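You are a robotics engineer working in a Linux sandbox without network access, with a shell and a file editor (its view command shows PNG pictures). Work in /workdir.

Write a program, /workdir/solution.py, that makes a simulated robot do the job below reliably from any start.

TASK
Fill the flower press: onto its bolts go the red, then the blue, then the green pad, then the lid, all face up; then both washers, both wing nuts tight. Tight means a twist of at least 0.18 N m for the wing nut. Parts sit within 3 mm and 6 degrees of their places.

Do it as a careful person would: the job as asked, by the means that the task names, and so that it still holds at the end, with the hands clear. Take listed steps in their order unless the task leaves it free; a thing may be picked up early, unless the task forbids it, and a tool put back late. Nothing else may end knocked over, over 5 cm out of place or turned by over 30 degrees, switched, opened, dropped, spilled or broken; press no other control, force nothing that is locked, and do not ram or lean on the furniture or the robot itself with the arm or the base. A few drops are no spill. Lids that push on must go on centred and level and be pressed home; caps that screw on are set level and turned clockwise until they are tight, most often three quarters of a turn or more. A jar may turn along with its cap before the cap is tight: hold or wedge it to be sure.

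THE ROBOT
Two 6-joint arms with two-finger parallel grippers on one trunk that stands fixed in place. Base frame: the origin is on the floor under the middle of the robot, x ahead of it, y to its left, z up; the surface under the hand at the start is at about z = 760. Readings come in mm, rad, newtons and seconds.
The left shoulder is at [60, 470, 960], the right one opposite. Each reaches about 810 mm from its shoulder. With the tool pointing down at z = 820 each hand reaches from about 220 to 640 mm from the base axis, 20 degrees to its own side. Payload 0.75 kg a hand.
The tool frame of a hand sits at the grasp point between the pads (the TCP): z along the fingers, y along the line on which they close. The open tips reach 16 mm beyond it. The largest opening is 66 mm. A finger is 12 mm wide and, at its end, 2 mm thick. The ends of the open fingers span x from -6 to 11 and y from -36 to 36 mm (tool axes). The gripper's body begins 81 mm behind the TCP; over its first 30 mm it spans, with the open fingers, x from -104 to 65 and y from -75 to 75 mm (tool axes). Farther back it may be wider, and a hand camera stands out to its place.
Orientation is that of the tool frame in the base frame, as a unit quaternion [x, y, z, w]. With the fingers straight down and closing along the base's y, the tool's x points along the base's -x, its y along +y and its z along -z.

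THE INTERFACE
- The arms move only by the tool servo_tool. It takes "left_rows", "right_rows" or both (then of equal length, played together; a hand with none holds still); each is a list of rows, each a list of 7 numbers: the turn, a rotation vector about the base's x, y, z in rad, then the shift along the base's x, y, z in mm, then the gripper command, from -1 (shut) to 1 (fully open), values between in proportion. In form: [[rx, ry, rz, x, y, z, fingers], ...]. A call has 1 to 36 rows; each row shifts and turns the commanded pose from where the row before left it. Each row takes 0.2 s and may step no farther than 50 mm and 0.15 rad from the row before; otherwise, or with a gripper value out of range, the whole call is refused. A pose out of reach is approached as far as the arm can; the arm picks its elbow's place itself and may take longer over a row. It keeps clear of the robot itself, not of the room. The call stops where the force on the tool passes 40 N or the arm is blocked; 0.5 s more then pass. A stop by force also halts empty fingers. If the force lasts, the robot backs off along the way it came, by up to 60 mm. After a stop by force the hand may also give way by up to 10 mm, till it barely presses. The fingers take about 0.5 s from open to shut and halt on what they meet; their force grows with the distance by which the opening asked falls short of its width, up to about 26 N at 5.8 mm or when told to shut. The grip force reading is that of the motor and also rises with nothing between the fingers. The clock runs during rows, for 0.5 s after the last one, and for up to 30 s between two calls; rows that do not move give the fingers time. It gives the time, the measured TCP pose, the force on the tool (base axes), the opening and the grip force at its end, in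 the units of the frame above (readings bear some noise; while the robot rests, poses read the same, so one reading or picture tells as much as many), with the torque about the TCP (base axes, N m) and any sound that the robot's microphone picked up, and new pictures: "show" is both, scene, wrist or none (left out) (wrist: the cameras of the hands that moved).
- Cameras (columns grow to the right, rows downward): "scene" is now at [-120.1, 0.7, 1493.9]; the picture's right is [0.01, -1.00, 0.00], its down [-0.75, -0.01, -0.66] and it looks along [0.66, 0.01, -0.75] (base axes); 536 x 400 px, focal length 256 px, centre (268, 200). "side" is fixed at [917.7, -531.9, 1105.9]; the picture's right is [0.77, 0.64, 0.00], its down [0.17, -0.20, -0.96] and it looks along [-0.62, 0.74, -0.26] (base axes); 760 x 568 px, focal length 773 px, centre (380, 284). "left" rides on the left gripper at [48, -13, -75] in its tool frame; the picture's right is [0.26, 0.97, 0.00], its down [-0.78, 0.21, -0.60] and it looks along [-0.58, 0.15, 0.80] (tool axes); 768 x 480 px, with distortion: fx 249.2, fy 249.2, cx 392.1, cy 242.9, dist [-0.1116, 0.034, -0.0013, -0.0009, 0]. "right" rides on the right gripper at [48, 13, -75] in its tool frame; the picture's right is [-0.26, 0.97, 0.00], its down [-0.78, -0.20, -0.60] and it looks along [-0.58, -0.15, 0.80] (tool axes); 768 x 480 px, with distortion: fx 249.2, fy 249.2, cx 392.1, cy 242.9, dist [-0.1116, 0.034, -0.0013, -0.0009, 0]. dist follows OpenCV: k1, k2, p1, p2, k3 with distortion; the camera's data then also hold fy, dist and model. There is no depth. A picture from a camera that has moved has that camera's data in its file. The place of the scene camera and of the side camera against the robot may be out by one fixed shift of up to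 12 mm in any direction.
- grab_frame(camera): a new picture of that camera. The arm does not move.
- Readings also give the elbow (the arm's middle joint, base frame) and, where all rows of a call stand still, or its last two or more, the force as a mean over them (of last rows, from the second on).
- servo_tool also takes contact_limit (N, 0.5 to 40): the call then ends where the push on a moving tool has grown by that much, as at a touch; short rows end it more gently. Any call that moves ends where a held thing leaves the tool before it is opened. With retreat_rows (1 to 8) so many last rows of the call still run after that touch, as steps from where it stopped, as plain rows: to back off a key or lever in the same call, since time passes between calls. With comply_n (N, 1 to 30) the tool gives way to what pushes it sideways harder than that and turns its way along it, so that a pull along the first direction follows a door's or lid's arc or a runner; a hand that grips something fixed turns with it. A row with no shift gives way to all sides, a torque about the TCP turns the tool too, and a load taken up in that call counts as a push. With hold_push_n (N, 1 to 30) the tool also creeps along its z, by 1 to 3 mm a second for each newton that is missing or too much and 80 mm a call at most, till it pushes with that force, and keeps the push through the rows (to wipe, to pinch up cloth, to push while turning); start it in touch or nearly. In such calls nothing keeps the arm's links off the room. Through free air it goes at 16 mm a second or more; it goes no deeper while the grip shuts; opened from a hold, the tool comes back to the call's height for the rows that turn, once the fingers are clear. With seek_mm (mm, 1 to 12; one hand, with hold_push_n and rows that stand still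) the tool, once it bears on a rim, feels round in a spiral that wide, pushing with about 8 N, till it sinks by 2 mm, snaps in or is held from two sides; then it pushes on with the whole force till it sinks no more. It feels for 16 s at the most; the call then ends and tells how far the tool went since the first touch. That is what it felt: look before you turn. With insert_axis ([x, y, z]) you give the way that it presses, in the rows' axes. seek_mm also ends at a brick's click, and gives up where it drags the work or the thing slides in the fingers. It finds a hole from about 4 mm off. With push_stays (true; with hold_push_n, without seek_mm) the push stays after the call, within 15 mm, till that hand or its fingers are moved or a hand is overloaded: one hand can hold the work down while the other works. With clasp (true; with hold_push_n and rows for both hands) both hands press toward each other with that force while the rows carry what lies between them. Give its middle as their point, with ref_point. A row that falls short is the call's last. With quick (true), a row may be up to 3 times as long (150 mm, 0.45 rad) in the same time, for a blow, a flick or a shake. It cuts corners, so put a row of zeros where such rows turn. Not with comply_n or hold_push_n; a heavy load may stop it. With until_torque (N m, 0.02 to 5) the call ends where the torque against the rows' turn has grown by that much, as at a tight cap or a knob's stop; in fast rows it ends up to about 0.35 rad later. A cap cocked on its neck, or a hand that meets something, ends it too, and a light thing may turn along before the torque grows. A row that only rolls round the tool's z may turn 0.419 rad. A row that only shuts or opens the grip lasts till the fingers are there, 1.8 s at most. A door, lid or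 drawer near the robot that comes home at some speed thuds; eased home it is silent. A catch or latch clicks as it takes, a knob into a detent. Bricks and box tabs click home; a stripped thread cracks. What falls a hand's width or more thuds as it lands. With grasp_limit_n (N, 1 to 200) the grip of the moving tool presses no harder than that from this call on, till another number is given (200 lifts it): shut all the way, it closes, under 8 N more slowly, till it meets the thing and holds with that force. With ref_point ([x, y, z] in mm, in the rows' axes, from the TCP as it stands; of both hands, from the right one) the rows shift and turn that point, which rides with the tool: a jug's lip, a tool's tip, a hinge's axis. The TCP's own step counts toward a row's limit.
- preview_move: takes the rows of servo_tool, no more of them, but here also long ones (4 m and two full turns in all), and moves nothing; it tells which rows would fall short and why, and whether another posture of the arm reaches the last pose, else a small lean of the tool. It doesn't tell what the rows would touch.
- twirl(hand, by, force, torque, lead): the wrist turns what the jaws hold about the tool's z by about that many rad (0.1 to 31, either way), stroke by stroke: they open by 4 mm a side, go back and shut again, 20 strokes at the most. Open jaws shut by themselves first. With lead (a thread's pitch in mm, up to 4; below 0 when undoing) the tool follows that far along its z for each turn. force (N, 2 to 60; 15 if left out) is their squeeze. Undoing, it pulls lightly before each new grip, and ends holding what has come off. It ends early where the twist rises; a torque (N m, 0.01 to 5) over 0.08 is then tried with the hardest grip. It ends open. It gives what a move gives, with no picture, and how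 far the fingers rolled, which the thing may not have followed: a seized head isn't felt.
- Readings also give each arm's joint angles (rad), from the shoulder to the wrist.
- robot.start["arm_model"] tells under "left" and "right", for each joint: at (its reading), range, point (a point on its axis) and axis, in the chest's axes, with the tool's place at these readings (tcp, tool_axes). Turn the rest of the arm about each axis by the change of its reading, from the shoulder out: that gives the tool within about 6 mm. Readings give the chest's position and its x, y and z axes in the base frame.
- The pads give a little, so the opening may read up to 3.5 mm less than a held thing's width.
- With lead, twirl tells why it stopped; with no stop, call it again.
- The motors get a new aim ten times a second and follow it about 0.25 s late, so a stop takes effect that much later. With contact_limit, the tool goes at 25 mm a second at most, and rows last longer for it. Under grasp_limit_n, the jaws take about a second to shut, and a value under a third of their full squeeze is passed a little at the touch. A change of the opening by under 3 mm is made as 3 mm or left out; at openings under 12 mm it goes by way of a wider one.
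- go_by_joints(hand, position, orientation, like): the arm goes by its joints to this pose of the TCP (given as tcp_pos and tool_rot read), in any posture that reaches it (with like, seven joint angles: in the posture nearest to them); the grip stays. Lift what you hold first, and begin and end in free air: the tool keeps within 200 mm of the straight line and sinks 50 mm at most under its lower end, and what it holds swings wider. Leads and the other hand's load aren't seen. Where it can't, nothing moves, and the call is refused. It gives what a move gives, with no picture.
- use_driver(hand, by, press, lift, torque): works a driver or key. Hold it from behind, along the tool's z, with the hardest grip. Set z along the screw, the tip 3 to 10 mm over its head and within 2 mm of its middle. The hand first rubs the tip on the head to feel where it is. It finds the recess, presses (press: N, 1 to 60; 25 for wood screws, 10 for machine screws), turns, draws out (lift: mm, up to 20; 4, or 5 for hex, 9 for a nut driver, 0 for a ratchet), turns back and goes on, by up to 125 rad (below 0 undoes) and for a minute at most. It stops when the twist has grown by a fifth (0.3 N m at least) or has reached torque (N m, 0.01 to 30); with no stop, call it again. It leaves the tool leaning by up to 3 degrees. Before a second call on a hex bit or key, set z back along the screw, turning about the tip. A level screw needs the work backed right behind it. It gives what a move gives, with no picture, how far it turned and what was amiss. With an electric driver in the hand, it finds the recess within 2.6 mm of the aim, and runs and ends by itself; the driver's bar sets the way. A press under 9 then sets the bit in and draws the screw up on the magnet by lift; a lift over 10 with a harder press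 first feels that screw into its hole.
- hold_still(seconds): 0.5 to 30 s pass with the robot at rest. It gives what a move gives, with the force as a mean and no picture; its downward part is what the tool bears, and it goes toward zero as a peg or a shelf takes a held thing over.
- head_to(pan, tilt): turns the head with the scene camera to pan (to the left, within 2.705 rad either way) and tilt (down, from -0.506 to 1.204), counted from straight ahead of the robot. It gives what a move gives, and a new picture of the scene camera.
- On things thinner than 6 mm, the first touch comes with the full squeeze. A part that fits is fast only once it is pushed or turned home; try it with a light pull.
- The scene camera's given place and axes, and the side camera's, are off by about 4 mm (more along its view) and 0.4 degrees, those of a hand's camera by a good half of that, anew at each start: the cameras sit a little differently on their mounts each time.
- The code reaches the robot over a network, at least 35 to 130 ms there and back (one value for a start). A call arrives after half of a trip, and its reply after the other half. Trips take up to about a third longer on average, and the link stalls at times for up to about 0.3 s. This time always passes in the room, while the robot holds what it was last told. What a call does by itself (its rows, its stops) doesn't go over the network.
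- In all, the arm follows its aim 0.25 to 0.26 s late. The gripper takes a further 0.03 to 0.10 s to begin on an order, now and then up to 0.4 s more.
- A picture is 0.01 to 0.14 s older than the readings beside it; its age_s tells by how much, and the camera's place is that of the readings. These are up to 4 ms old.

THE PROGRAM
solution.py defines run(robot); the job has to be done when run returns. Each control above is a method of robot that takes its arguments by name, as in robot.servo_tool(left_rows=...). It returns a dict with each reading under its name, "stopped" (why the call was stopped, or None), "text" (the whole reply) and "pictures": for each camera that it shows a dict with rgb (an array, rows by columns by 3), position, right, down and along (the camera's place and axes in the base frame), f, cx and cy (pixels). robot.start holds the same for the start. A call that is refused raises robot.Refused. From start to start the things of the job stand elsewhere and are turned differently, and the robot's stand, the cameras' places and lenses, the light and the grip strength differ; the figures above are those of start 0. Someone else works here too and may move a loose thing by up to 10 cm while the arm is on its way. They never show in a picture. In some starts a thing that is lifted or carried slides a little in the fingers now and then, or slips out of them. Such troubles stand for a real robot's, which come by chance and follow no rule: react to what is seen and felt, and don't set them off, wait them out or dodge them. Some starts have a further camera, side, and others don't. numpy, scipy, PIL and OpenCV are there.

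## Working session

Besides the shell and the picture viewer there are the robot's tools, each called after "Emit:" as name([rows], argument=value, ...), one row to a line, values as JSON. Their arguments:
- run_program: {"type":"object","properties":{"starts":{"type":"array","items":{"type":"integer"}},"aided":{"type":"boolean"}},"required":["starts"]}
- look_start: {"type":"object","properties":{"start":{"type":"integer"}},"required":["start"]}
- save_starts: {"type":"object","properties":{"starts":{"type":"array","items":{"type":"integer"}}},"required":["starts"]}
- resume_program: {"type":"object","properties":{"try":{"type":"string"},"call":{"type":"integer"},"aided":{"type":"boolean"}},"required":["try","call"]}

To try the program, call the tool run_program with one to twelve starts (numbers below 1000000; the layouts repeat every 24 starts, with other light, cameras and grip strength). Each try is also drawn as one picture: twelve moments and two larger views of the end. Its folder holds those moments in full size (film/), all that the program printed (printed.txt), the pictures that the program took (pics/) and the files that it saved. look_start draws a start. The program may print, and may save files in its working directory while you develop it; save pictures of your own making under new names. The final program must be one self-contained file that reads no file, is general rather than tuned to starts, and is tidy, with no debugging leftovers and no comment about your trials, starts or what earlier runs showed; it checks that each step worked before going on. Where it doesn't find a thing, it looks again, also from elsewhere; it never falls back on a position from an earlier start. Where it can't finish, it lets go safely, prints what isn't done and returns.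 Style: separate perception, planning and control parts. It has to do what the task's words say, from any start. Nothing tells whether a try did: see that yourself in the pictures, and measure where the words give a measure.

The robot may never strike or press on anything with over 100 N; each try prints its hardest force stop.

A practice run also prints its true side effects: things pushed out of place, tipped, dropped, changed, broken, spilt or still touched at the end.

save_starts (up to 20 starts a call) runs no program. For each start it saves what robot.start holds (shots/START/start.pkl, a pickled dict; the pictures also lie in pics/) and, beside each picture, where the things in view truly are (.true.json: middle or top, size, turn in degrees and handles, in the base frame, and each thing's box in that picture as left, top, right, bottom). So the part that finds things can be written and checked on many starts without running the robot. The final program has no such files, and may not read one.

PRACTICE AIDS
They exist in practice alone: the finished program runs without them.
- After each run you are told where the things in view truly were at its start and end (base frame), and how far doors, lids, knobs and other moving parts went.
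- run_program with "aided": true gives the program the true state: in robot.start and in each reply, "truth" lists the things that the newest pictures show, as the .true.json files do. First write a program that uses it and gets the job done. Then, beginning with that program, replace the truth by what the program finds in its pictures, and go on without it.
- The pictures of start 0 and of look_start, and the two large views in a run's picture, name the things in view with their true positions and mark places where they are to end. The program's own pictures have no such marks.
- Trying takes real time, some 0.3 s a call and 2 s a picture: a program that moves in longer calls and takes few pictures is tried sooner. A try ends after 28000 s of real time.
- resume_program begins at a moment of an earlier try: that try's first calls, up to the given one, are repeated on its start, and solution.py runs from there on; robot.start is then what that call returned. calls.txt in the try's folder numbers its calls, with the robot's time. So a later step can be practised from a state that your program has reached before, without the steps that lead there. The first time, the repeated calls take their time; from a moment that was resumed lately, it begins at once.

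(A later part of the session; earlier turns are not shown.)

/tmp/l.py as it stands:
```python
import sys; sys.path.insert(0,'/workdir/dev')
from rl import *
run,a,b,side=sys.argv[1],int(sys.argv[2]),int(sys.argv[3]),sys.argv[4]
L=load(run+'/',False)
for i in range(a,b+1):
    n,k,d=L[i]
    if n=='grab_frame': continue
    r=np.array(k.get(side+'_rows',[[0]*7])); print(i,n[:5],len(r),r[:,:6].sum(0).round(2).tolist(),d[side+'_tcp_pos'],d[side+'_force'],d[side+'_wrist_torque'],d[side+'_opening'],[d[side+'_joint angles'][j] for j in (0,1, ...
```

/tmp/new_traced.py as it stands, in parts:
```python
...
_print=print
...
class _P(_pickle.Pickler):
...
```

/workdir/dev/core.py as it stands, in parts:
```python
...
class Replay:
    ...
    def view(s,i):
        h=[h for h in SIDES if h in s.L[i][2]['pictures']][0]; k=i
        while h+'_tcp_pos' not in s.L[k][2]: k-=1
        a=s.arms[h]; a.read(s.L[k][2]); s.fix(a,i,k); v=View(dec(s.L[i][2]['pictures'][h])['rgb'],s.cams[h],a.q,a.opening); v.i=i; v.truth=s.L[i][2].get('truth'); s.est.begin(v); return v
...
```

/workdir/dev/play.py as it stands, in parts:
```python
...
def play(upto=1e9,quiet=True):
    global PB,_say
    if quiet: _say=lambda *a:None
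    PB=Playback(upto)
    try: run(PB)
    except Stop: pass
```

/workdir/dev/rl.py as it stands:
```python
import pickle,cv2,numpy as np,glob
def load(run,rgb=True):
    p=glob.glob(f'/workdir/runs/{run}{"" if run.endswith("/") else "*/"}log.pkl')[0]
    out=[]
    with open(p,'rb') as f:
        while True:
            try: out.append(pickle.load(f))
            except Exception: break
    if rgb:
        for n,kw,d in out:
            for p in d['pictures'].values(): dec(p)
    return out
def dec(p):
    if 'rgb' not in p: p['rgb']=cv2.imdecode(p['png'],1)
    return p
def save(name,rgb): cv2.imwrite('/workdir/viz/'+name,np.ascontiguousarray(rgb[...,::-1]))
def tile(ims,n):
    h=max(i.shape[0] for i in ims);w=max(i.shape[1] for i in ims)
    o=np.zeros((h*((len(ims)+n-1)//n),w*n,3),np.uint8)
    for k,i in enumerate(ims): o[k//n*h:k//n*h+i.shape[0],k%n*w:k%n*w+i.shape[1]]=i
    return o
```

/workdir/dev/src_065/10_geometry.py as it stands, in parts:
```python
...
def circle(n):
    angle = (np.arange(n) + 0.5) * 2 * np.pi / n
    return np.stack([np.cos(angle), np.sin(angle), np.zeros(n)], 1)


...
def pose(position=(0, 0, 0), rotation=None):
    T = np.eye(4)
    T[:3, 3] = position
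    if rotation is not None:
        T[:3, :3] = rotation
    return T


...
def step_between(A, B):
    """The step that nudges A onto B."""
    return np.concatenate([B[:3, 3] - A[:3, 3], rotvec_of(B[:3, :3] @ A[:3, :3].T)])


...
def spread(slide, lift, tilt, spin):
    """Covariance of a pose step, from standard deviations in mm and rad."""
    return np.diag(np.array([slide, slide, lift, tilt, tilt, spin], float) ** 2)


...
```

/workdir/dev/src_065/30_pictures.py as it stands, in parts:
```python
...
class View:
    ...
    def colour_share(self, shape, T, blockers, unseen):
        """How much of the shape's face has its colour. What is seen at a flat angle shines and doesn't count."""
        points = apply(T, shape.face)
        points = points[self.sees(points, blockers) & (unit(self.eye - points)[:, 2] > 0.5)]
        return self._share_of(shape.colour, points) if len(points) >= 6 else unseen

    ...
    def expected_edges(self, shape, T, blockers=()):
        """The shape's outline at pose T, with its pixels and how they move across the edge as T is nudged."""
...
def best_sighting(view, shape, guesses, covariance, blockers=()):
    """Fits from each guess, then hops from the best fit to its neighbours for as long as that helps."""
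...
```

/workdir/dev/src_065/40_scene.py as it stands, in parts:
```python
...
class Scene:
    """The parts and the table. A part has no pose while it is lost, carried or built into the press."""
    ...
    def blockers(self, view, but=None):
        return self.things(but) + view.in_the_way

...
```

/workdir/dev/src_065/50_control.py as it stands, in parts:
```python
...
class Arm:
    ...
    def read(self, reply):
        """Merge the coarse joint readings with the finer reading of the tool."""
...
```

```bash
cd /workdir; python3 /tmp/l.py 065_start224 109 117 left; for s in 224 341 356 366; do grep -n -B14 "press is no longer" runs/065_start$s/trace.txt | cut -c1-170; echo; done
```

```text
109 servo 9 [-0.0, -0.0, 0.0, 0.12, -0.01, -6.56] [497.6, 71.6, 821.5] [-3.9, 2.2, -1.8] [-0.07, -0.03, 0.02] 48.8 [0.668, 0.958, 0.841, 0.22, 1.255, -1.035] 
110 hold_ 1 [0, 0, 0, 0, 0, 0] [497.9, 71.7, 821.8] [-3.2, 2.1, -0.6] [-0.05, -0.06, 0.02] 48.8 [0.668, 0.958, 0.841, 0.218, 1.255, -1.035] 
112 servo 14 [0.0, 0.0, -0.0, 1.48, -1.15, -34.12] [499.7, 69.8, 792.8] [-1.8, 1.6, -0.5] [0.0, 0.04, -0.07] 48.8 [0.668, 1.005, 0.845, 0.222, 1.201, -1.047] 
113 servo 4 [-0.0, -0.0, 0.0, 1.14, -0.33, 0.02] [500.7, 69.3, 792.5] [-4.6, 2.9, -0.7] [-0.03, -0.08, 0.0] 48.8 [0.67, 1.012, 0.834, 0.222, 1.204, -1.049] 
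114 servo 4 [-0.0, -0.0, -0.0, 1.04, -0.83, 0.07] [502.6, 67.6, 794.7] [-4.9, 4.1, 0.0] [-0.06, -0.08, 0.01] 48.8 [0.668, 1.018, 0.817, 0.223, 1.211, -1.052] 
115 servo 26 [-0.01, -0.02, 0.02, -163.91, -107.55, 2.3] [340.1, -34.3, 791.8] [-0.7, 0.7, -1.6] [-0.07, -0.05, 0.04] 48.8 [1.018, 0.866, 1.126, 0.161, 0.977, -0.696] 
116 servo 5 [-0.0, -0.0, 0.0, -1.14, -2.11, -7.47] [337.6, -37.1, 785.5] [0.0, 0.1, 0.0] [0.09, 0.01, 0.0] 48.8 [1.023, 0.878, 1.126, 0.168, 0.96, -0.695] 
117 servo 4 [0.0, 0.0, 0.0, -0.67, 0.05, -0.95] [337.6, -37.4, 784.1] [-1.9, 3.5, -0.2] [-0.11, -0.06, 0.01] 48.8 [1.023, 0.881, 1.124, 0.166, 0.958, -0.695] 
276- 477   934 _accept -> wing nut True 0.52 (577.7 19.2 766.5 y-26.0 t89.9)
277- 477   934 pick right wing nut (523.6 -166.2 760.0 y165.8 t0.0) upright_grips c0.2 lean 0/0 goal (523.0 -213.0 760.0 y-150.0 t0.0)
278- 483   960  _follow -> wing nut Nut 0.62 n46 d[ 0.43  0.08  0.26  0.01 -0.04 -0.18]
279- 486   963  _follow -> wing nut Nut 0.58 n63 d[-0.11  0.22  0.23 -0.09  0.14  0.06]
280- 490   969  _lower_around -> miss [-0.51  0.38  0.22 -0.36 -0.11 -0.2 ]
281- 491   972  shut_on -> True 11.9
282- 495   981 let_go (522.2 -213.2 759.7 y-149.8 t0.1)
283- 498   987 shut_on -> False 0.0
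284- 499   988 inspect wing nut [ 522.24 -213.23  767.  ]
285- 509  1006  _accept -> wing nut True 0.55 (522.2 -213.4 760.0 y29.9 t0.2)
286- 509  1006 pick left press (503.2 53.1 759.7 y87.5 t0.4) press_grips c0.4 lean 20/20 goal (491.2 93.1 759.7 y87.5 t0.4)
287- 515  1036  _follow -> press Press None
288- 518  1039  _follow -> press Press None
289- 521  1042  _follow -> press Press None
290: 521  1042 !! Setback in 'stand the wing nuts up': the press is no longer where it was

162- 275   578 _depths_on -> [-1.2  -0.27]
163- 276   580 best -> [ 2.24 -0.32  0.  ]
164- 281   589 _touch_down -> landing [ 0.15  0.03 -0.11] miss [ 0.67 -0.62 -0.52 -0.11 -0.23  0.24]
165- 283   590 held_pose -> [ 0.2  -0.04  0.24 -0.28  1.14  0.14] False
166- 283   590 _depths_on -> [-2.26 -1.58]
167- 283   590 _depths_on -> [-2.26 -1.58]
168- 288   600 held_pose -> [ 0.19 -0.07  0.14 -0.16  1.15  0.11] False
169- 288   600 _follow -> press Press None
170- 288   600 _follow -> press Bolt None
171- 288   600 _follow -> press Bolt 0.58 n33 d[-1.18 -0.89  0.31  0.01 -0.03 -0.36]
172- 291   607 held_pose -> [ 0.17 -0.04  0.33 -0.7   1.04  0.28] False
173- 291   607 _follow -> press Press None
174- 291   607 _follow -> press Bolt None
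175- 291   607 _follow -> press Bolt None
176: 291   607 !! Setback in 'put the red pad on': the press is no longer where it was
--
422- 856  1735 shut_on -> True 11.8
423- 863  1744 _turn -> False wrist -133 tq 0.05 twist 0.15 open 11.8 z 820.3 hub 820.6
424- 868  1754 _follow -> wing nut Nut 0.69 n63 d[-0.4   0.15  0.04  0.24  0.04  1.6 ]
425- 872  1761 shut_on -> True 11.8
426- 880  1770 _turn -> False wrist -134 tq 0.24 twist 0.26 open 11.3 z 820.1 hub 820.1
427- 885  1780 _follow -> wing nut Nut 0.48 n60 d[-0.53  1.39 -0.3  -0.29  0.44 -5.79]
428- 888  1786 shut_on -> True 11.4
429- 890  1789 _turn -> True wrist -14 tq 0.35 twist 0.41 open 11.5 z 820.4 hub 819.9
430- 899  1804 _follow -> press Press 0.52 n66 d[ 0.63  2.17 -0.47  0.18 -0.38 -0.64]
431- 899  1804 == tighten the left wing nut cpu 206
432- 899  1804 pick right press (476.7 -18.5 760.0 y88.9 t0.1) press c1.8 lean -30/-30 goal (486.8 28.8 760.0 y93.3 t0.2)
433- 905  1821  _follow -> press Press 0.65 n62 d[-0.05  0.5   1.82 -0.06  0.18 -0.14]
434- 908  1824  _follow -> press Press None
435- 911  1827  _follow -> press Press None
436: 911  1827 !! Setback in 'tighten the left wing nut': the press is no longer where it was
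--
507-1120  2253 shut_on -> True 11.8
508-1128  2263 _turn -> False wrist -41 tq 0.06 twist 0.08 open 11.8 z 821.0 hub 820.9
509-1133  2272 _follow -> wing nut Nut 0.64 n68 d[-0.05  0.53 -0.   -0.35 -0.61  3.78]
510-1137  2280 shut_on -> True 11.8
511-1145  2290 _turn -> False wrist -44 tq 0.12 twist 0.03 open 11.8 z 820.6 hub 820.4
512-1150  2299 _follow -> wing nut Nut 0.62 n71 d[-0.06 -0.24 -0.08 -0.1  -0.38 -4.75]
513-1152  2305 shut_on -> True 11.8
514-1159  2314 _turn -> True wrist -43 tq 0.41 twist 0.22 open 11.6 z 818.5 hub 820.0
515-1168  2328 _follow -> press Press 0.66 n96 d[ 0.99  2.59 -0.46 -0.05 -0.23 -0.6 ]
516-1168  2328 == slide the press back to its place cpu 221
517-1168  2328 pick left press (499.5 39.5 760.0 y97.8 t0.0) press_grips c1.0 lean 20/20 goal (522.8 38.8 760.0 y98.1 t0.2)
518-1173  2341  _follow -> press Press None
519-1176  2344  _follow -> press Press None
520-1179  2347  _follow -> press Press None
521:1179  2347 !! Setback in 'slide the press back to its place': the press is no longer where it was

58- 118   275 == put the blue pad on cpu 102
59- 118   275 pick left blue pad (366.8 182.4 773.2 y88.4 t0.1) stacking_grips c0.2 lean 15/15 goal (444.3 113.0 782.7 y-90.1 t0.2)
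60- 122   285  _follow -> blue pad Slab 0.90 n170 d[ 0.21  0.84 -0.17 -0.16 -0.09  0.02]
61- 125   288  _follow -> blue pad Slab 0.88 n173 d[-0.08  0.58  0.18 -0.22 -0.03  0.07]
62- 130   296  _lower_around -> miss [-0.54  0.24 -0.39  0.03 -0.26 -0.12]
63- 131   298  shut_on -> True 48.8
64- 136   311 held_pose -> [ 1.47  0.12 11.99  0.02  0.05 -0.27] True
65- 136   311 _follow -> press Press 0.71 n99 d[ 0.64 -1.72 -1.19 -0.34 -0.9   0.2 ]
66- 136   311 _follow -> press Bolt 0.79 n38 d[-0.17 -0.24  0.23 -0.06 -0.18  0.07]
67- 136   311 _follow -> press Bolt 0.69 n32 d[-0.02 -0.14  0.5  -0.07 -0.05 -0.03]
68- 139   317 held_pose -> [ 1.95 -0.08 -1.14  0.14 -0.53  0.05] False
69- 139   317 _follow -> press Press None
70- 139   317 _follow -> press Bolt None
71- 139   317 _follow -> press Bolt None
72: 139   317 !! Setback in 'put the blue pad on': the press is no longer where it was

216- 411   836 pick right wing nut (419.7 -228.7 766.2 y32.4 t89.9) span_grips c1.1 lean -35/45 goal (423.3 -232.8 761.1 y30.0 t10.0)
217- 417   856  _follow -> wing nut Nut 0.59 n40 d[-0.37 -0.46  1.07 -0.37  0.77 -0.65]
218- 420   859  _follow -> wing nut Nut 0.57 n49 d[ 0.44 -0.45  1.08  0.03  0.74  0.27]
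219- 424   865  _lower_around -> miss [ 0.95  0.05  2.58  0.56 -0.16  0.01]
220- 425   867  shut_on -> True 32.6
221- 428   876 let_go (422.7 -233.2 761.6 y30.0 t10.1)
222- 431   884 shut_on -> False 0.0
223- 432   886 inspect wing nut [ 423.41 -234.36  767.  ]
224- 442   904  _accept -> wing nut True 0.57 (423.1 -234.5 760.0 y31.1 t0.1)
225- 442   904 == tighten the right wing nut cpu 132
226- 442   904 pick left press (458.1 65.8 759.7 y71.8 t0.4) press c1.2 lean -30/-30 goal (457.6 3.8 759.8 y71.5 t0.2)
227- 448   921  _follow -> press Press None
228- 451   924  _follow -> press Press None
229- 454   927  _follow -> press Press None
230: 454   927 !! Setback in 'tighten the right wing nut': the press is no longer where it was
```

```bash
cd /workdir; cat dev/play.py dev/three.py dev/rl.py; cat src/30_pictures.py | sed -n 60,262p
```

```text
"exec this with RUN set: loads the run's own solution; play(upto) replays it"
import sys,time; sys.path.insert(0,'/workdir/dev')
from rl import *
import os; os.chdir('/tmp')
exec(compile(open(f'/workdir/runs/{RUN}/solution.py').read(),f'/workdir/runs/{RUN}/solution.py','exec'))
_s=open('/workdir/dev/core.py').read(); exec(_s[_s.index('def draw'):_s.index('def calibrated')]); exec(_s[_s.index('TN='):_s.index('def toest')])
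class Stop(BaseException): pass
class Playback:
    class Refused(Exception): pass
    def __init__(s,upto):
        s.L=load(RUN+'/',False); s.start=s.L[0][2]; s.n=1; s.upto=upto; s.truth=None
        for p in s.start['pictures'].values(): dec(p)
    def __getattr__(s,name):
        def g(**kw):
            if s.n>min(s.upto,len(s.L)-1): raise Stop
            n,k,d=s.L[s.n]; assert n==name,(s.n,n,name); s.n+=1
            if 'refused' in d: raise s.Refused(d['refused'])
            if d.get('truth'): s.truth=d['truth']
            return {**d,'pictures':{c:dec(dict(p)) for c,p in d['pictures'].items()}}
        return g
_ji=Job.__init__
def _j(s,r):
    global job; job=s; _ji(s,r)
Job.__init__=_j
def play(upto=1e9,quiet=True):
    global PB,_say
    if quiet: _say=lambda *a:None
    PB=Playback(upto)
    try: run(PB)
    except Stop: pass
"three.py RUN: montage of the three looks of failed picks"
import sys,subprocess,cv2,numpy as np
rows=[]
for l in subprocess.run(['python3','/tmp/f.py',sys.argv[1]],capture_output=True,text=True).stdout.splitlines():
    r,*p=l.split()[:4]; ims=[]
    for n in p[:2]:
        im=cv2.resize(cv2.imread('runs/%s/pics/%s.png'%(r,n))[20:380,150:630],(360,270),interpolation=cv2.INTER_AREA); cv2.putText(im,r[-3:]+' '+n,(5,18),0,.55,(0,0,255),2); ims.append(im)
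    rows.append(np.hstack(ims))
if len(rows)%2: rows.append(rows[0]*0)
cv2.imwrite('viz/a.png',np.vstack([np.hstack(rows[i:i+2]) for i in range(0,len(rows),2)]))
import pickle,cv2,numpy as np,glob
def load(run,rgb=True):
    p=glob.glob(f'/workdir/runs/{run}{"" if run.endswith("/") else "*/"}log.pkl')[0]
    out=[]
    with open(p,'rb') as f:
        while True:
            try: out.append(pickle.load(f))
            except Exception: break
    if rgb:
        for n,kw,d in out:
            for p in d['pictures'].values(): dec(p)
    return out
def dec(p):
    if 'rgb' not in p: p['rgb']=cv2.imdecode(p['png'],1)
    return p
def save(name,rgb): cv2.imwrite('/workdir/viz/'+name,np.ascontiguousarray(rgb[...,::-1]))
def tile(ims,n):
    h=max(i.shape[0] for i in ims);w=max(i.shape[1] for i in ims)
    o=np.zeros((h*((len(ims)+n-1)//n),w*n,3),np.uint8)
    for k,i in enumerate(ims): o[k//n*h:k//n*h+i.shape[0],k%n*w:k%n*w+i.shape[1]]=i
    return o
    values = cv2.remap(image, grid if grid.ndim == 3 else grid[:, None], None, interpolation,
                       borderMode=cv2.BORDER_REPLICATE)
    return values if grid.ndim == 3 else values[:, 0]


# Hue and its spread in degrees; least saturation, brightness and product of the two.
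COLOURS = {"red": (2, 7, 0.45, 0.5, 0), "blue": (222, 12, 0.45, 0.5, 0), "green": (137, 22, 0.2, 0.45, 0),
           "wood": (31, 5, 0.3, 0.42, 0.22), "sprig": (50, 6, 0.42, 0.4, 0), "brass": (47, 9, 0.56, 0.3, 0)}
OVEREXPOSED = 248


def white_of(rgb):
    """The table's colour, from the palest of the pixels. Where these are overexposed, the next palest give its tint."""
    rgb = rgb[np.argsort(-rgb.min(1))]
    pale, sound = len(rgb) // 4, rgb.max(1) < OVEREXPOSED
    tint = np.median(rgb[sound][:max(sound[:pale].sum(), len(rgb) // 25)], 0)
    return tint * (np.median(rgb[:pale], 0) / tint).max()


def likeness(colour, rgb):
    """How well (0 to 1) pixels match a colour; the table's white is (1, 1, 1)."""
    hue, saturation, value = cv2.cvtColor(rgb.reshape(1, -1, 3).astype(np.float32), cv2.COLOR_RGB2HSV)[0].T
    if colour in ("steel", "paper"):
        match = ramp(saturation, 0.32, 0.2)
    else:
        middle, width, least_saturation, least_value, least_chroma = COLOURS[colour]
        match = (ramp(np.abs(wrap(hue - middle, 360)), width + 4, width) * ramp(saturation - least_saturation, -0.08, 0)
                 * ramp(value - least_value, -0.1, 0) * ramp(saturation * value - least_chroma, -0.04, 0))
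    return match.reshape(rgb.shape[:-1])


def crowded(edges):
    """Which points have another edge so close beside them that the picture can't tell the two apart."""
    i, j = cKDTree(edges.pixel).query_pairs(6.0, output_type="ndarray").T
    beside = (np.abs(((edges.pixel[i] - edges.pixel[j]) * edges.across[i]).sum(1)) < 2.5) \
        & (np.abs((edges.along[i] * edges.along[j]).sum(1)) > 0.93) \
        & (np.linalg.norm(np.cross(edges.point[i] - edges.point[j], unit(edges.tangent[i])), axis=1) > 2)
    return np.isin(np.arange(len(edges.pixel)), [i[beside], j[beside]])


class View:
    """One picture of a hand's camera. `pose` is the best guess of where the camera was,
    and `in_the_way` holds shape and pose of the other hand and of what this one carried."""

    def __init__(self, raw, camera, q, opening, in_the_way=()):
        self.raw, self.camera, self.side, self.q, self.pose = raw, camera, camera.side, q, None
        self.clear, self.in_the_way = camera.clear_pixels(opening), list(in_the_way)
        self.white = white_of(self.rgb[self.clear][::7])
        self.grain = max(float(np.median(np.linalg.norm(np.diff(self.tones, axis=1), axis=2)[self.clear[:, 1:]])), 1.0)

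    @functools.lru_cache(maxsize=4)
    def _smoothed(self):
        rgb = cv2.GaussianBlur(self.raw.astype(np.float32), (0, 0), 0.6)
        return rgb, cv2.cvtColor(rgb, cv2.COLOR_RGB2YCrCb) * np.float32([1, 1.4, 1.4])

    @property
    def rgb(self):
        return self._smoothed()[0]

    @property
    def tones(self):
        return self._smoothed()[1]

    @property
    def eye(self):
        return self.pose[:3, 3]

    def pixels(self, points):
        return self.camera.project(apply(invert(self.pose), points))

    def sees(self, points, blockers=()):
        return self.camera.sees(self.pose, points, self.clear, blockers)

    def balanced(self, rgb):
        """Pixels as shares of the table's white. An overexposed channel counts as no weaker than the others."""
        shares = rgb / self.white
        return np.where(rgb > OVEREXPOSED, shares.max(-1, keepdims=True), shares)

    def _share_of(self, colour, points):
        return float(likeness(colour, self.balanced(sample(self.rgb, self.pixels(points)))).mean())

    def colour_share(self, shape, T, blockers, unseen):
        """How much of the shape's face has its colour. What is seen at a flat angle shines and doesn't count."""
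        points = apply(T, shape.face)
        points = points[self.sees(points, blockers) & (unit(self.eye - points)[:, 2] > 0.5)]
        return self._share_of(shape.colour, points) if len(points) >= 6 else unseen

    def print_share(self, slab, T, blockers):
        """How much of a slab's top shows its print, or None if the top isn't well in view."""
        points = apply(T, slab.field)
        seen = self.sees(points, blockers) & (unit(self.eye - points) @ T[:3, 2] > 0.3)
        return self._share_of(slab.print_colour, points[seen]) if seen.mean() >= 0.6 else None

    def expected_edges(self, shape, T, blockers=()):
        """The shape's outline at pose T, with its pixels and how they move across the edge as T is nudged."""
        edges = shape.outline(apply(invert(T), self.eye))
        edges.select(self.sees(apply(T, edges.point), blockers))
        points = apply(T, edges.point)
        edges.pixel = self.pixels(points)
        slope = np.stack([self.pixels(points + 0.01 * axis) - edges.pixel for axis in np.eye(3)], 2) / 0.01
        along, out = (np.einsum("nij,nj->ni", slope, v @ T[:3, :3].T) for v in (edges.tangent, edges.outward))
        edges.along = unit(along)
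        across = edges.along[:, ::-1] * [1, -1]
        edges.across = across * np.where((across * out).sum(1) < 0, -1, 1)[:, None]
        edges.weight = edges.weight * np.minimum(np.linalg.norm(along, axis=1) / 3, 1)
        edges.weight *= np.where(crowded(edges), np.where(np.isin(edges.part, ("crease", "hole")), 0.0, 0.5), 1.0)
        shift = np.einsum("nij,ni->nj", slope, edges.across)
        edges.jacobian = np.hstack([shift, np.cross(points - T[:3, 3], shift)])
        return edges

    def nearest_edges(self, edges, reach):
        """For each expected edge point: how many pixels outward the picture has an edge, and how clear it is (0 to 1)."""
        steps = np.arange(-reach - 1.5, reach + 1.51, 0.25)
        middle = edges.pixel[:, None] + steps[None, :, None] * edges.across[:, None]
        lanes = [sample(self.tones, middle + side * edges.along[:, None], cv2.INTER_CUBIC) for side in (-0.7, 0, 0.7)]
        profile = sum(lanes) / 3
        rise = (profile[:, 4:] - profile[:, :-4])[:, 4:-4]
        strength = np.linalg.norm(rise, axis=2) * (edges.polarity[:, None] * rise[..., 0] >= 0)
        sideways = np.linalg.norm(lanes[2] - lanes[0], axis=2)[:, 6:-6] / 1.4
        clearness = strength ** 2 / (strength ** 2 + 4 * sideways ** 2 + (1.5 * self.grain) ** 2)
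        peak = (strength[:, 1:-1] > strength[:, :-2]) & (strength[:, 1:-1] >= strength[:, 2:])
        merit = peak * (clearness * np.sqrt(strength) * np.exp(-0.5 * (steps[6:-6] / (0.6 * reach)) ** 2))[:, 1:-1]
        i, j = np.arange(len(merit)), merit.argmax(1) + 1
        before, at, after = strength[i, j - 1], strength[i, j], strength[i, j + 1]
        offset = steps[j + 6] + 0.25 * np.clip((before - after) / (2 * np.minimum(before - 2 * at + after, -1e-6)), -0.5, 0.5)
        inner, outer = profile[i, j, 0], profile[i, j + 12, 0]
        glare = 0.45 * (inner - outer) / (inner + outer + 1)        # the bright side of an edge spreads
        return offset - glare, clearness[i, j] * (merit.max(1) > 0)

    def plan(self, low, cells, cell, z):
        """The picture as a map (rows along x) of the surface at the height or heights z, and which cells it shows."""
        x, y = np.meshgrid(low[0] + cell * np.arange(cells[0]), low[1] + cell * np.arange(cells[1]), indexing="ij")
        points = np.dstack([x, y, np.broadcast_to(z, x.shape)]).reshape(-1, 3)
        return sample(self.rgb, self.pixels(points).reshape(*x.shape, 2)), self.sees(points).reshape(x.shape)


class Sighting:
    """A shape fitted to the edges in one view; beforehand its pose is `guess`, with the given covariance."""

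    PIXEL_NOISE, SWELL_NOISE = 0.35, 0.15

    def __init__(self, view, shape, start, guess, covariance, blockers=()):
        self.pose, self.support, self.amount = start, 0.0, 0.0
        prior = np.linalg.inv(covariance)
        for reach in (4, 3, 2, 1.5, 1.5):
            edges = view.expected_edges(shape, self.pose, blockers)
            if len(edges.point) < 8:
                self.support = self.amount = 0.0
                return
            offset, clearness = view.nearest_edges(edges, reach)
            weight = edges.weight * clearness / (1 + (offset / (0.35 * reach)) ** 2)
            self._edges, self._offset, self._weight = edges, offset, weight
            self._agreement = clearness * np.exp(-0.5 * (offset / 0.7) ** 2)
            self.in_camera = invert(view.pose) @ self.pose
            rows, values = self.equations()
            self.pose = nudged(self.pose, np.linalg.solve(rows.T @ rows + prior,
                                                          rows.T @ values + prior @ step_between(self.pose, guess)))
        self.amount = float(self._edges.weight.sum())
        self.support = self.support_of()

    def support_of(self, *parts):
        """The share of the expected edges, or of some parts of them, that the picture bears out."""
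        weight = self._edges.weight * (np.isin(self._edges.part, parts) if parts else 1.0)
        return float(weight @ self._agreement / (weight.sum() + 0.5))

    def equations(self):
        """Six equations of unit noise for the step from the fitted pose to the true one."""
        weight = self._weight / self.PIXEL_NOISE ** 2
        table = np.column_stack([np.ones(len(weight)), self._edges.jacobian, self._offset]) * np.sqrt(weight)[:, None]
        reduced = np.linalg.qr(np.vstack([table, np.eye(1, 8) / self.SWELL_NOISE]), mode="r")
        return reduced[1:7, 1:7], reduced[1:7, 7]

    def neighbours(self, covariance):
        """Poses whose outlines lie a few pixels off this one, in the directions that the covariance allows."""
        root = np.linalg.cholesky(covariance)
        _, effects, directions = np.linalg.svd(self._edges.jacobian @ root / np.sqrt(len(self._offset)), False)
        return [nudged(self.pose, root @ direction * sign * min(2.5 / effect, 2))
                for effect, direction in zip(effects, directions) if effect > 0.5 for sign in (-1, 1)]


def best_sighting(view, shape, guesses, covariance, blockers=()):
    """Fits from each guess, then hops from the best fit to its neighbours for as long as that helps."""
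    best, guess = max(((Sighting(view, shape, T, T, covariance, blockers), T) for T in guesses),
                      key=lambda pair: pair[0].support)
    for _ in range(3):
        if not 0.15 < best.support < 0.85:
            break
        hop = max([best] + [Sighting(view, shape, T, guess, covariance, blockers) for T in best.neighbours(covariance)],
                  key=lambda sighting: sighting.support)
        gain, best = hop.support - best.support, hop
        if gain < 0.02:
            break
    return best


def finger_sighting(camera, pictures):
    """The open fingers, which are what stays dark in all the pictures: first their silhouette, then their exact edges."""
    shape, play = OpenFingers(), spread(3, 3, 0.006, 0.006)
    brightest = pictures.max(0)
    silhouette, mean = (View(rgb, camera, None, None) for rgb in (np.maximum(brightest, brightest.max() / 2), pictures.mean(0)))
    silhouette.pose = mean.pose = camera.mount
    shifts = itertools.product(range(-6, 7, 2), range(-6, 7, 2), range(-12, 13, 4))
    rough = best_sighting(silhouette, shape, [pose(camera.mount[:3, :3] @ shift) for shift in shifts], play)
```

```bash
cd /workdir; grep -n "class Press" -A75 src/20_shapes.py; grep -n "class Shape" -A40 src/20_shapes.py
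```

```text
252:class Press(Shape):
253-    """The base with its bolts and all that is on them so far; `height` is that of the stack."""
254-
255-    least_support, fair_support, sure_support = 0.45, 0.52, 0.6
256-
257-    def __init__(self):
258-        self.bolts = {"left": Bolt(BOLT_X), "right": Bolt(-BOLT_X)}
259-        self._set_top(Slab("wood"), BASE_HEIGHT)
260-
261-    def _set_top(self, slab, height):
262-        self.height, self.colour, self.middle = height, slab.colour, UP * height
263-        self.face = slab.face + UP * (height - slab.height)
264-        self.stack = Prism.board(SLAB_LENGTH, SLAB_WIDTH, 0, height)
265-        for bolt in self.bolts.values():
266-            bolt.seat = height
267-
268-    def add_slab(self, slab):
269-        self._set_top(slab, self.height + slab.height)
270-
271-    @property
272-    def solids(self):
273-        return [self.stack] + [solid for bolt in self.bolts.values() for solid in bolt.solids]
274-
275-    def outline(self, eye):
276-        out = Outline()
277-        out.prism(eye, self.stack, 4.0, 1.0, "side")
278-        for bolt in self.bolts.values():
279-            if not bolt.washer:
280-                bolt.trace(out, eye)
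281-        return out.done()
282-
283-
284-class Washer(Shape):
285-    colour, size, height = "brass", 2 * WASHER_RADIUS, WASHER_HEIGHT
286-    solids = [Cylinder(UP * 0, WASHER_RADIUS, WASHER_HEIGHT)]
287-    middle, waist, width = UP * WASHER_HEIGHT, UP * WASHER_HEIGHT / 2, 2 * WASHER_RADIUS
288-    face = waist + circle(12) * (WASHER_RADIUS + WASHER_BORE) / 2
289-    least_support, fair_support, sure_support = 0.5, 0.54, 0.7
290-
291-    def outline(self, eye):
292-        out = Outline()
293-        out.ring(eye, self.solids[0], WASHER_BORE)
294-        return out.done()
295-
296-    def rests(self):
297-        return [np.eye(4)] + [self.resting(yaw, np.pi / 2) for yaw in np.arange(0, 180, 15) * DEG]
298-
299-
300-class Nut(Shape):
301-    """The wings spread along x."""
302-
303-    colour, size, height = "steel", 2 * WING[WING_TIP, 0], HUB_HEIGHT
304-    middle, waist, width = UP * 8.0, UP * WING[WING_TIP, 1], 2 * HUB_RADIUS
305-    face = np.array([(x * side, 0, z) for side in (-1, 1) for x, z in ((2, 4), (8, 6), (11, 10), (13, 14))], float)
306-    least_support, fair_support, sure_support = 0.33, 0.4, 0.48
307-    solids = [Cylinder(UP * 0, HUB_RADIUS, HUB_HEIGHT)] + [
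308-        Prism(np.insert(WING * [side, 1], 1, -WING_THICKNESS / 2, 1), Y_AXIS * WING_THICKNESS) for side in (-1, 1)]
309-
310-    def outline(self, eye):
311-        out = Outline()
312-        out.ring(eye, self.solids[0], HUB_BORE)
313-        for wing in self.solids[1:]:
314-            out.prism(eye, wing, 1.5, 1.0, "wing")
315-        out.done()
316-        return out.select(~self.hides(eye, out.point))
317-
318-    def rests(self):
319-        """It stands, lies on its hub with level wings or one wing down, or leans on both wings."""
320-        lying = np.array([(90, 0), (90, -15), (90, 15), (119, 0)]) * DEG
321-        return ([self.resting(yaw) for yaw in np.arange(0, 180, 7.5) * DEG]
322-                + [self.resting(yaw, *angles) for yaw in np.arange(0, 360, 10) * DEG for angles in lying])
323-
324-    def freedom(self, T):
325-        if T[2, 2] > 0.7:
326-            return spread(3, 0.15, 0.005, 0.1)
327-        roll = np.append(np.zeros(3), 0.15 * T[:3, 2])
145:class Shape:
146-    """`solids` fill it, `middle` is where to look, and `face` holds points that show its `colour`.
147-    A picture has to bear out the share `least_support` of its edges. To find it anew takes `fair_support`
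148-    in close views from all around, or `sure_support` in any views."""
149-
150-    solids, middle, face, colour = (), None, None, None
151-    size, least_support, fair_support, sure_support = SLAB_LENGTH, 0.6, 0.69, 0.78
152-
153-    @property
154-    def small(self):
155-        return self.size < SLAB_WIDTH
156-
157-    @property
158-    def least_amount(self):
159-        """How many edge points have to be in view to go by."""
160-        return min(self.size / 4, 30)
161-
162-    @property
163-    def hull(self):
164-        return np.vstack([solid.hull for solid in self.solids])
165-
166-    @functools.cached_property
167-    def skin(self):
168-        return np.vstack([shell(solid) for solid in self.solids])
169-
170-    def hides(self, eye, points):
171-        return np.any([solid.hides(eye, points) for solid in self.solids], 0)
172-
173-    def gap(self, points):
174-        return np.min([solid.gap(points) for solid in self.solids], 0)
175-
176-    def resting(self, yaw, tip=0.0, roll=0.0):
177-        """Its pose on the plane z = 0 with its middle over the origin: rolled about its axis, tipped over, turned."""
178-        R = turn(UP * yaw) @ turn(X_AXIS * tip) @ turn(UP * roll)
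179-        return pose(-np.append(R[:2] @ self.middle, (self.hull @ R[2]).min()), R)
180-
181-    def rests(self):
182-        """The ways in which it can lie on a level surface."""
183-        return [self.resting(yaw) for yaw in np.arange(0, 180, 3) * DEG]
184-
185-    def leans(self):
```

```bash
cd /workdir; cat > /tmp/pf.py <<'E'
import sys; RUN=sys.argv[1]; calls=[int(a) for a in sys.argv[2:]]
exec(open('/workdir/dev/play.py').read())
import pickle
f0=Scene._follow; ims=[]
def f1(s,view,part,shape,play):
    r=f0(s,view,part,shape,play)
    if PB.n-1 in calls and part is s.press:
        bl=s.blockers(view,part); e=view.expected_edges(shape,part.pose,bl)
        doubt=s.estimator.doubt(part.pose[:3,3],part)+spread(play,play/2,play/200,play/100)
        sg=best_sighting(view,shape,[part.pose],doubt,bl); sw=np.sqrt(doubt[0,0]+doubt[1,1])
        _print(RUN,PB.n-1,'ok',bool(r),'amount %.0f side %.1f support %.2f colour %.2f'%(e.weight.sum(),sw,sg.support,view.colour_share(shape,sg.pose,bl,1)),step_between(part.pose,sg.pose)*[1,1,1,57,57,57])
        im=cv2.resize(view.raw,None,fx=2,fy=2)
        for p in e.pixel: cv2.circle(im,tuple((p*2+.5).astype(int)),1,(255,0,0),-1)
        for p in view.expected_edges(shape,sg.pose,bl).pixel: cv2.circle(im,tuple((p*2+.5).astype(int)),1,(0,255,0),-1)
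        ims.append(im[0:760,300:1200])
        _P(open('/tmp/pf_%s_%d.pkl'%(RUN,PB.n-1),'wb')).dump((job,view))
    return r
Scene._follow=f1
play(max(calls)); save('pf_%s.png'%RUN,tile(ims,3))
E
export OMP_NUM_THREADS=1 OPENBLAS_NUM_THREADS=1; (timeout 560 python3 /tmp/pf.py 065_start224 515 518 521 > /tmp/o1 2>&1 &  timeout 560 python3 /tmp/pf.py 065_start366 448 451 454 >/tmp/o2 2>&1; wait); tail -n 5 /tmp/o1 /tmp/o2; python3 -c "
import cv2,numpy as np
cv2.imwrite('viz/a.png',cv2.resize(np.vstack([cv2.imread('viz/pf_065_start%d.png'%n) for n in (224,366)]),None,fx=.7,fy=.7,interpolation=cv2.INTER_AREA))"
```

```text
==> /tmp/o1 <==
Setback in 'stand the wing nuts up': the wing nut is no longer where it was
065_start224 515 ok False amount 117 side 1.6 support 0.75 colour 0.37 [-0.25 -1.36  0.26 -0.03  0.28 -0.78]
065_start224 518 ok False amount 95 side 1.6 support 0.75 colour 0.30 [-0.32 -1.21  0.63 -0.15  0.27 -0.76]
065_start224 521 ok False amount 105 side 1.6 support 0.73 colour 0.21 [-0.94 -1.22  0.65 -0.13  0.73 -0.83]
Setback in 'stand the wing nuts up': the press is no longer where it was

==> /tmp/o2 <==
Setback in 'put the red pad on': stopped in row 26 (left hand): the held thing left the tool; the commanded pose is now the measured one
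065_start366 448 ok False amount 72 side 1.6 support 0.86 colour 0.23 [-1.02  0.92  0.23  0.17 -0.22 -0.18]
065_start366 451 ok False amount 49 side 1.6 support 0.82 colour 0.24 [-1.65  0.85  0.19 -0.3   0.43  0.16]
065_start366 454 ok False amount 60 side 1.6 support 0.80 colour 0.20 [-1.64  0.86  0.23 -0.07  0.21  0.03]
Setback in 'tighten the right wing nut': the press is no longer where it was
```

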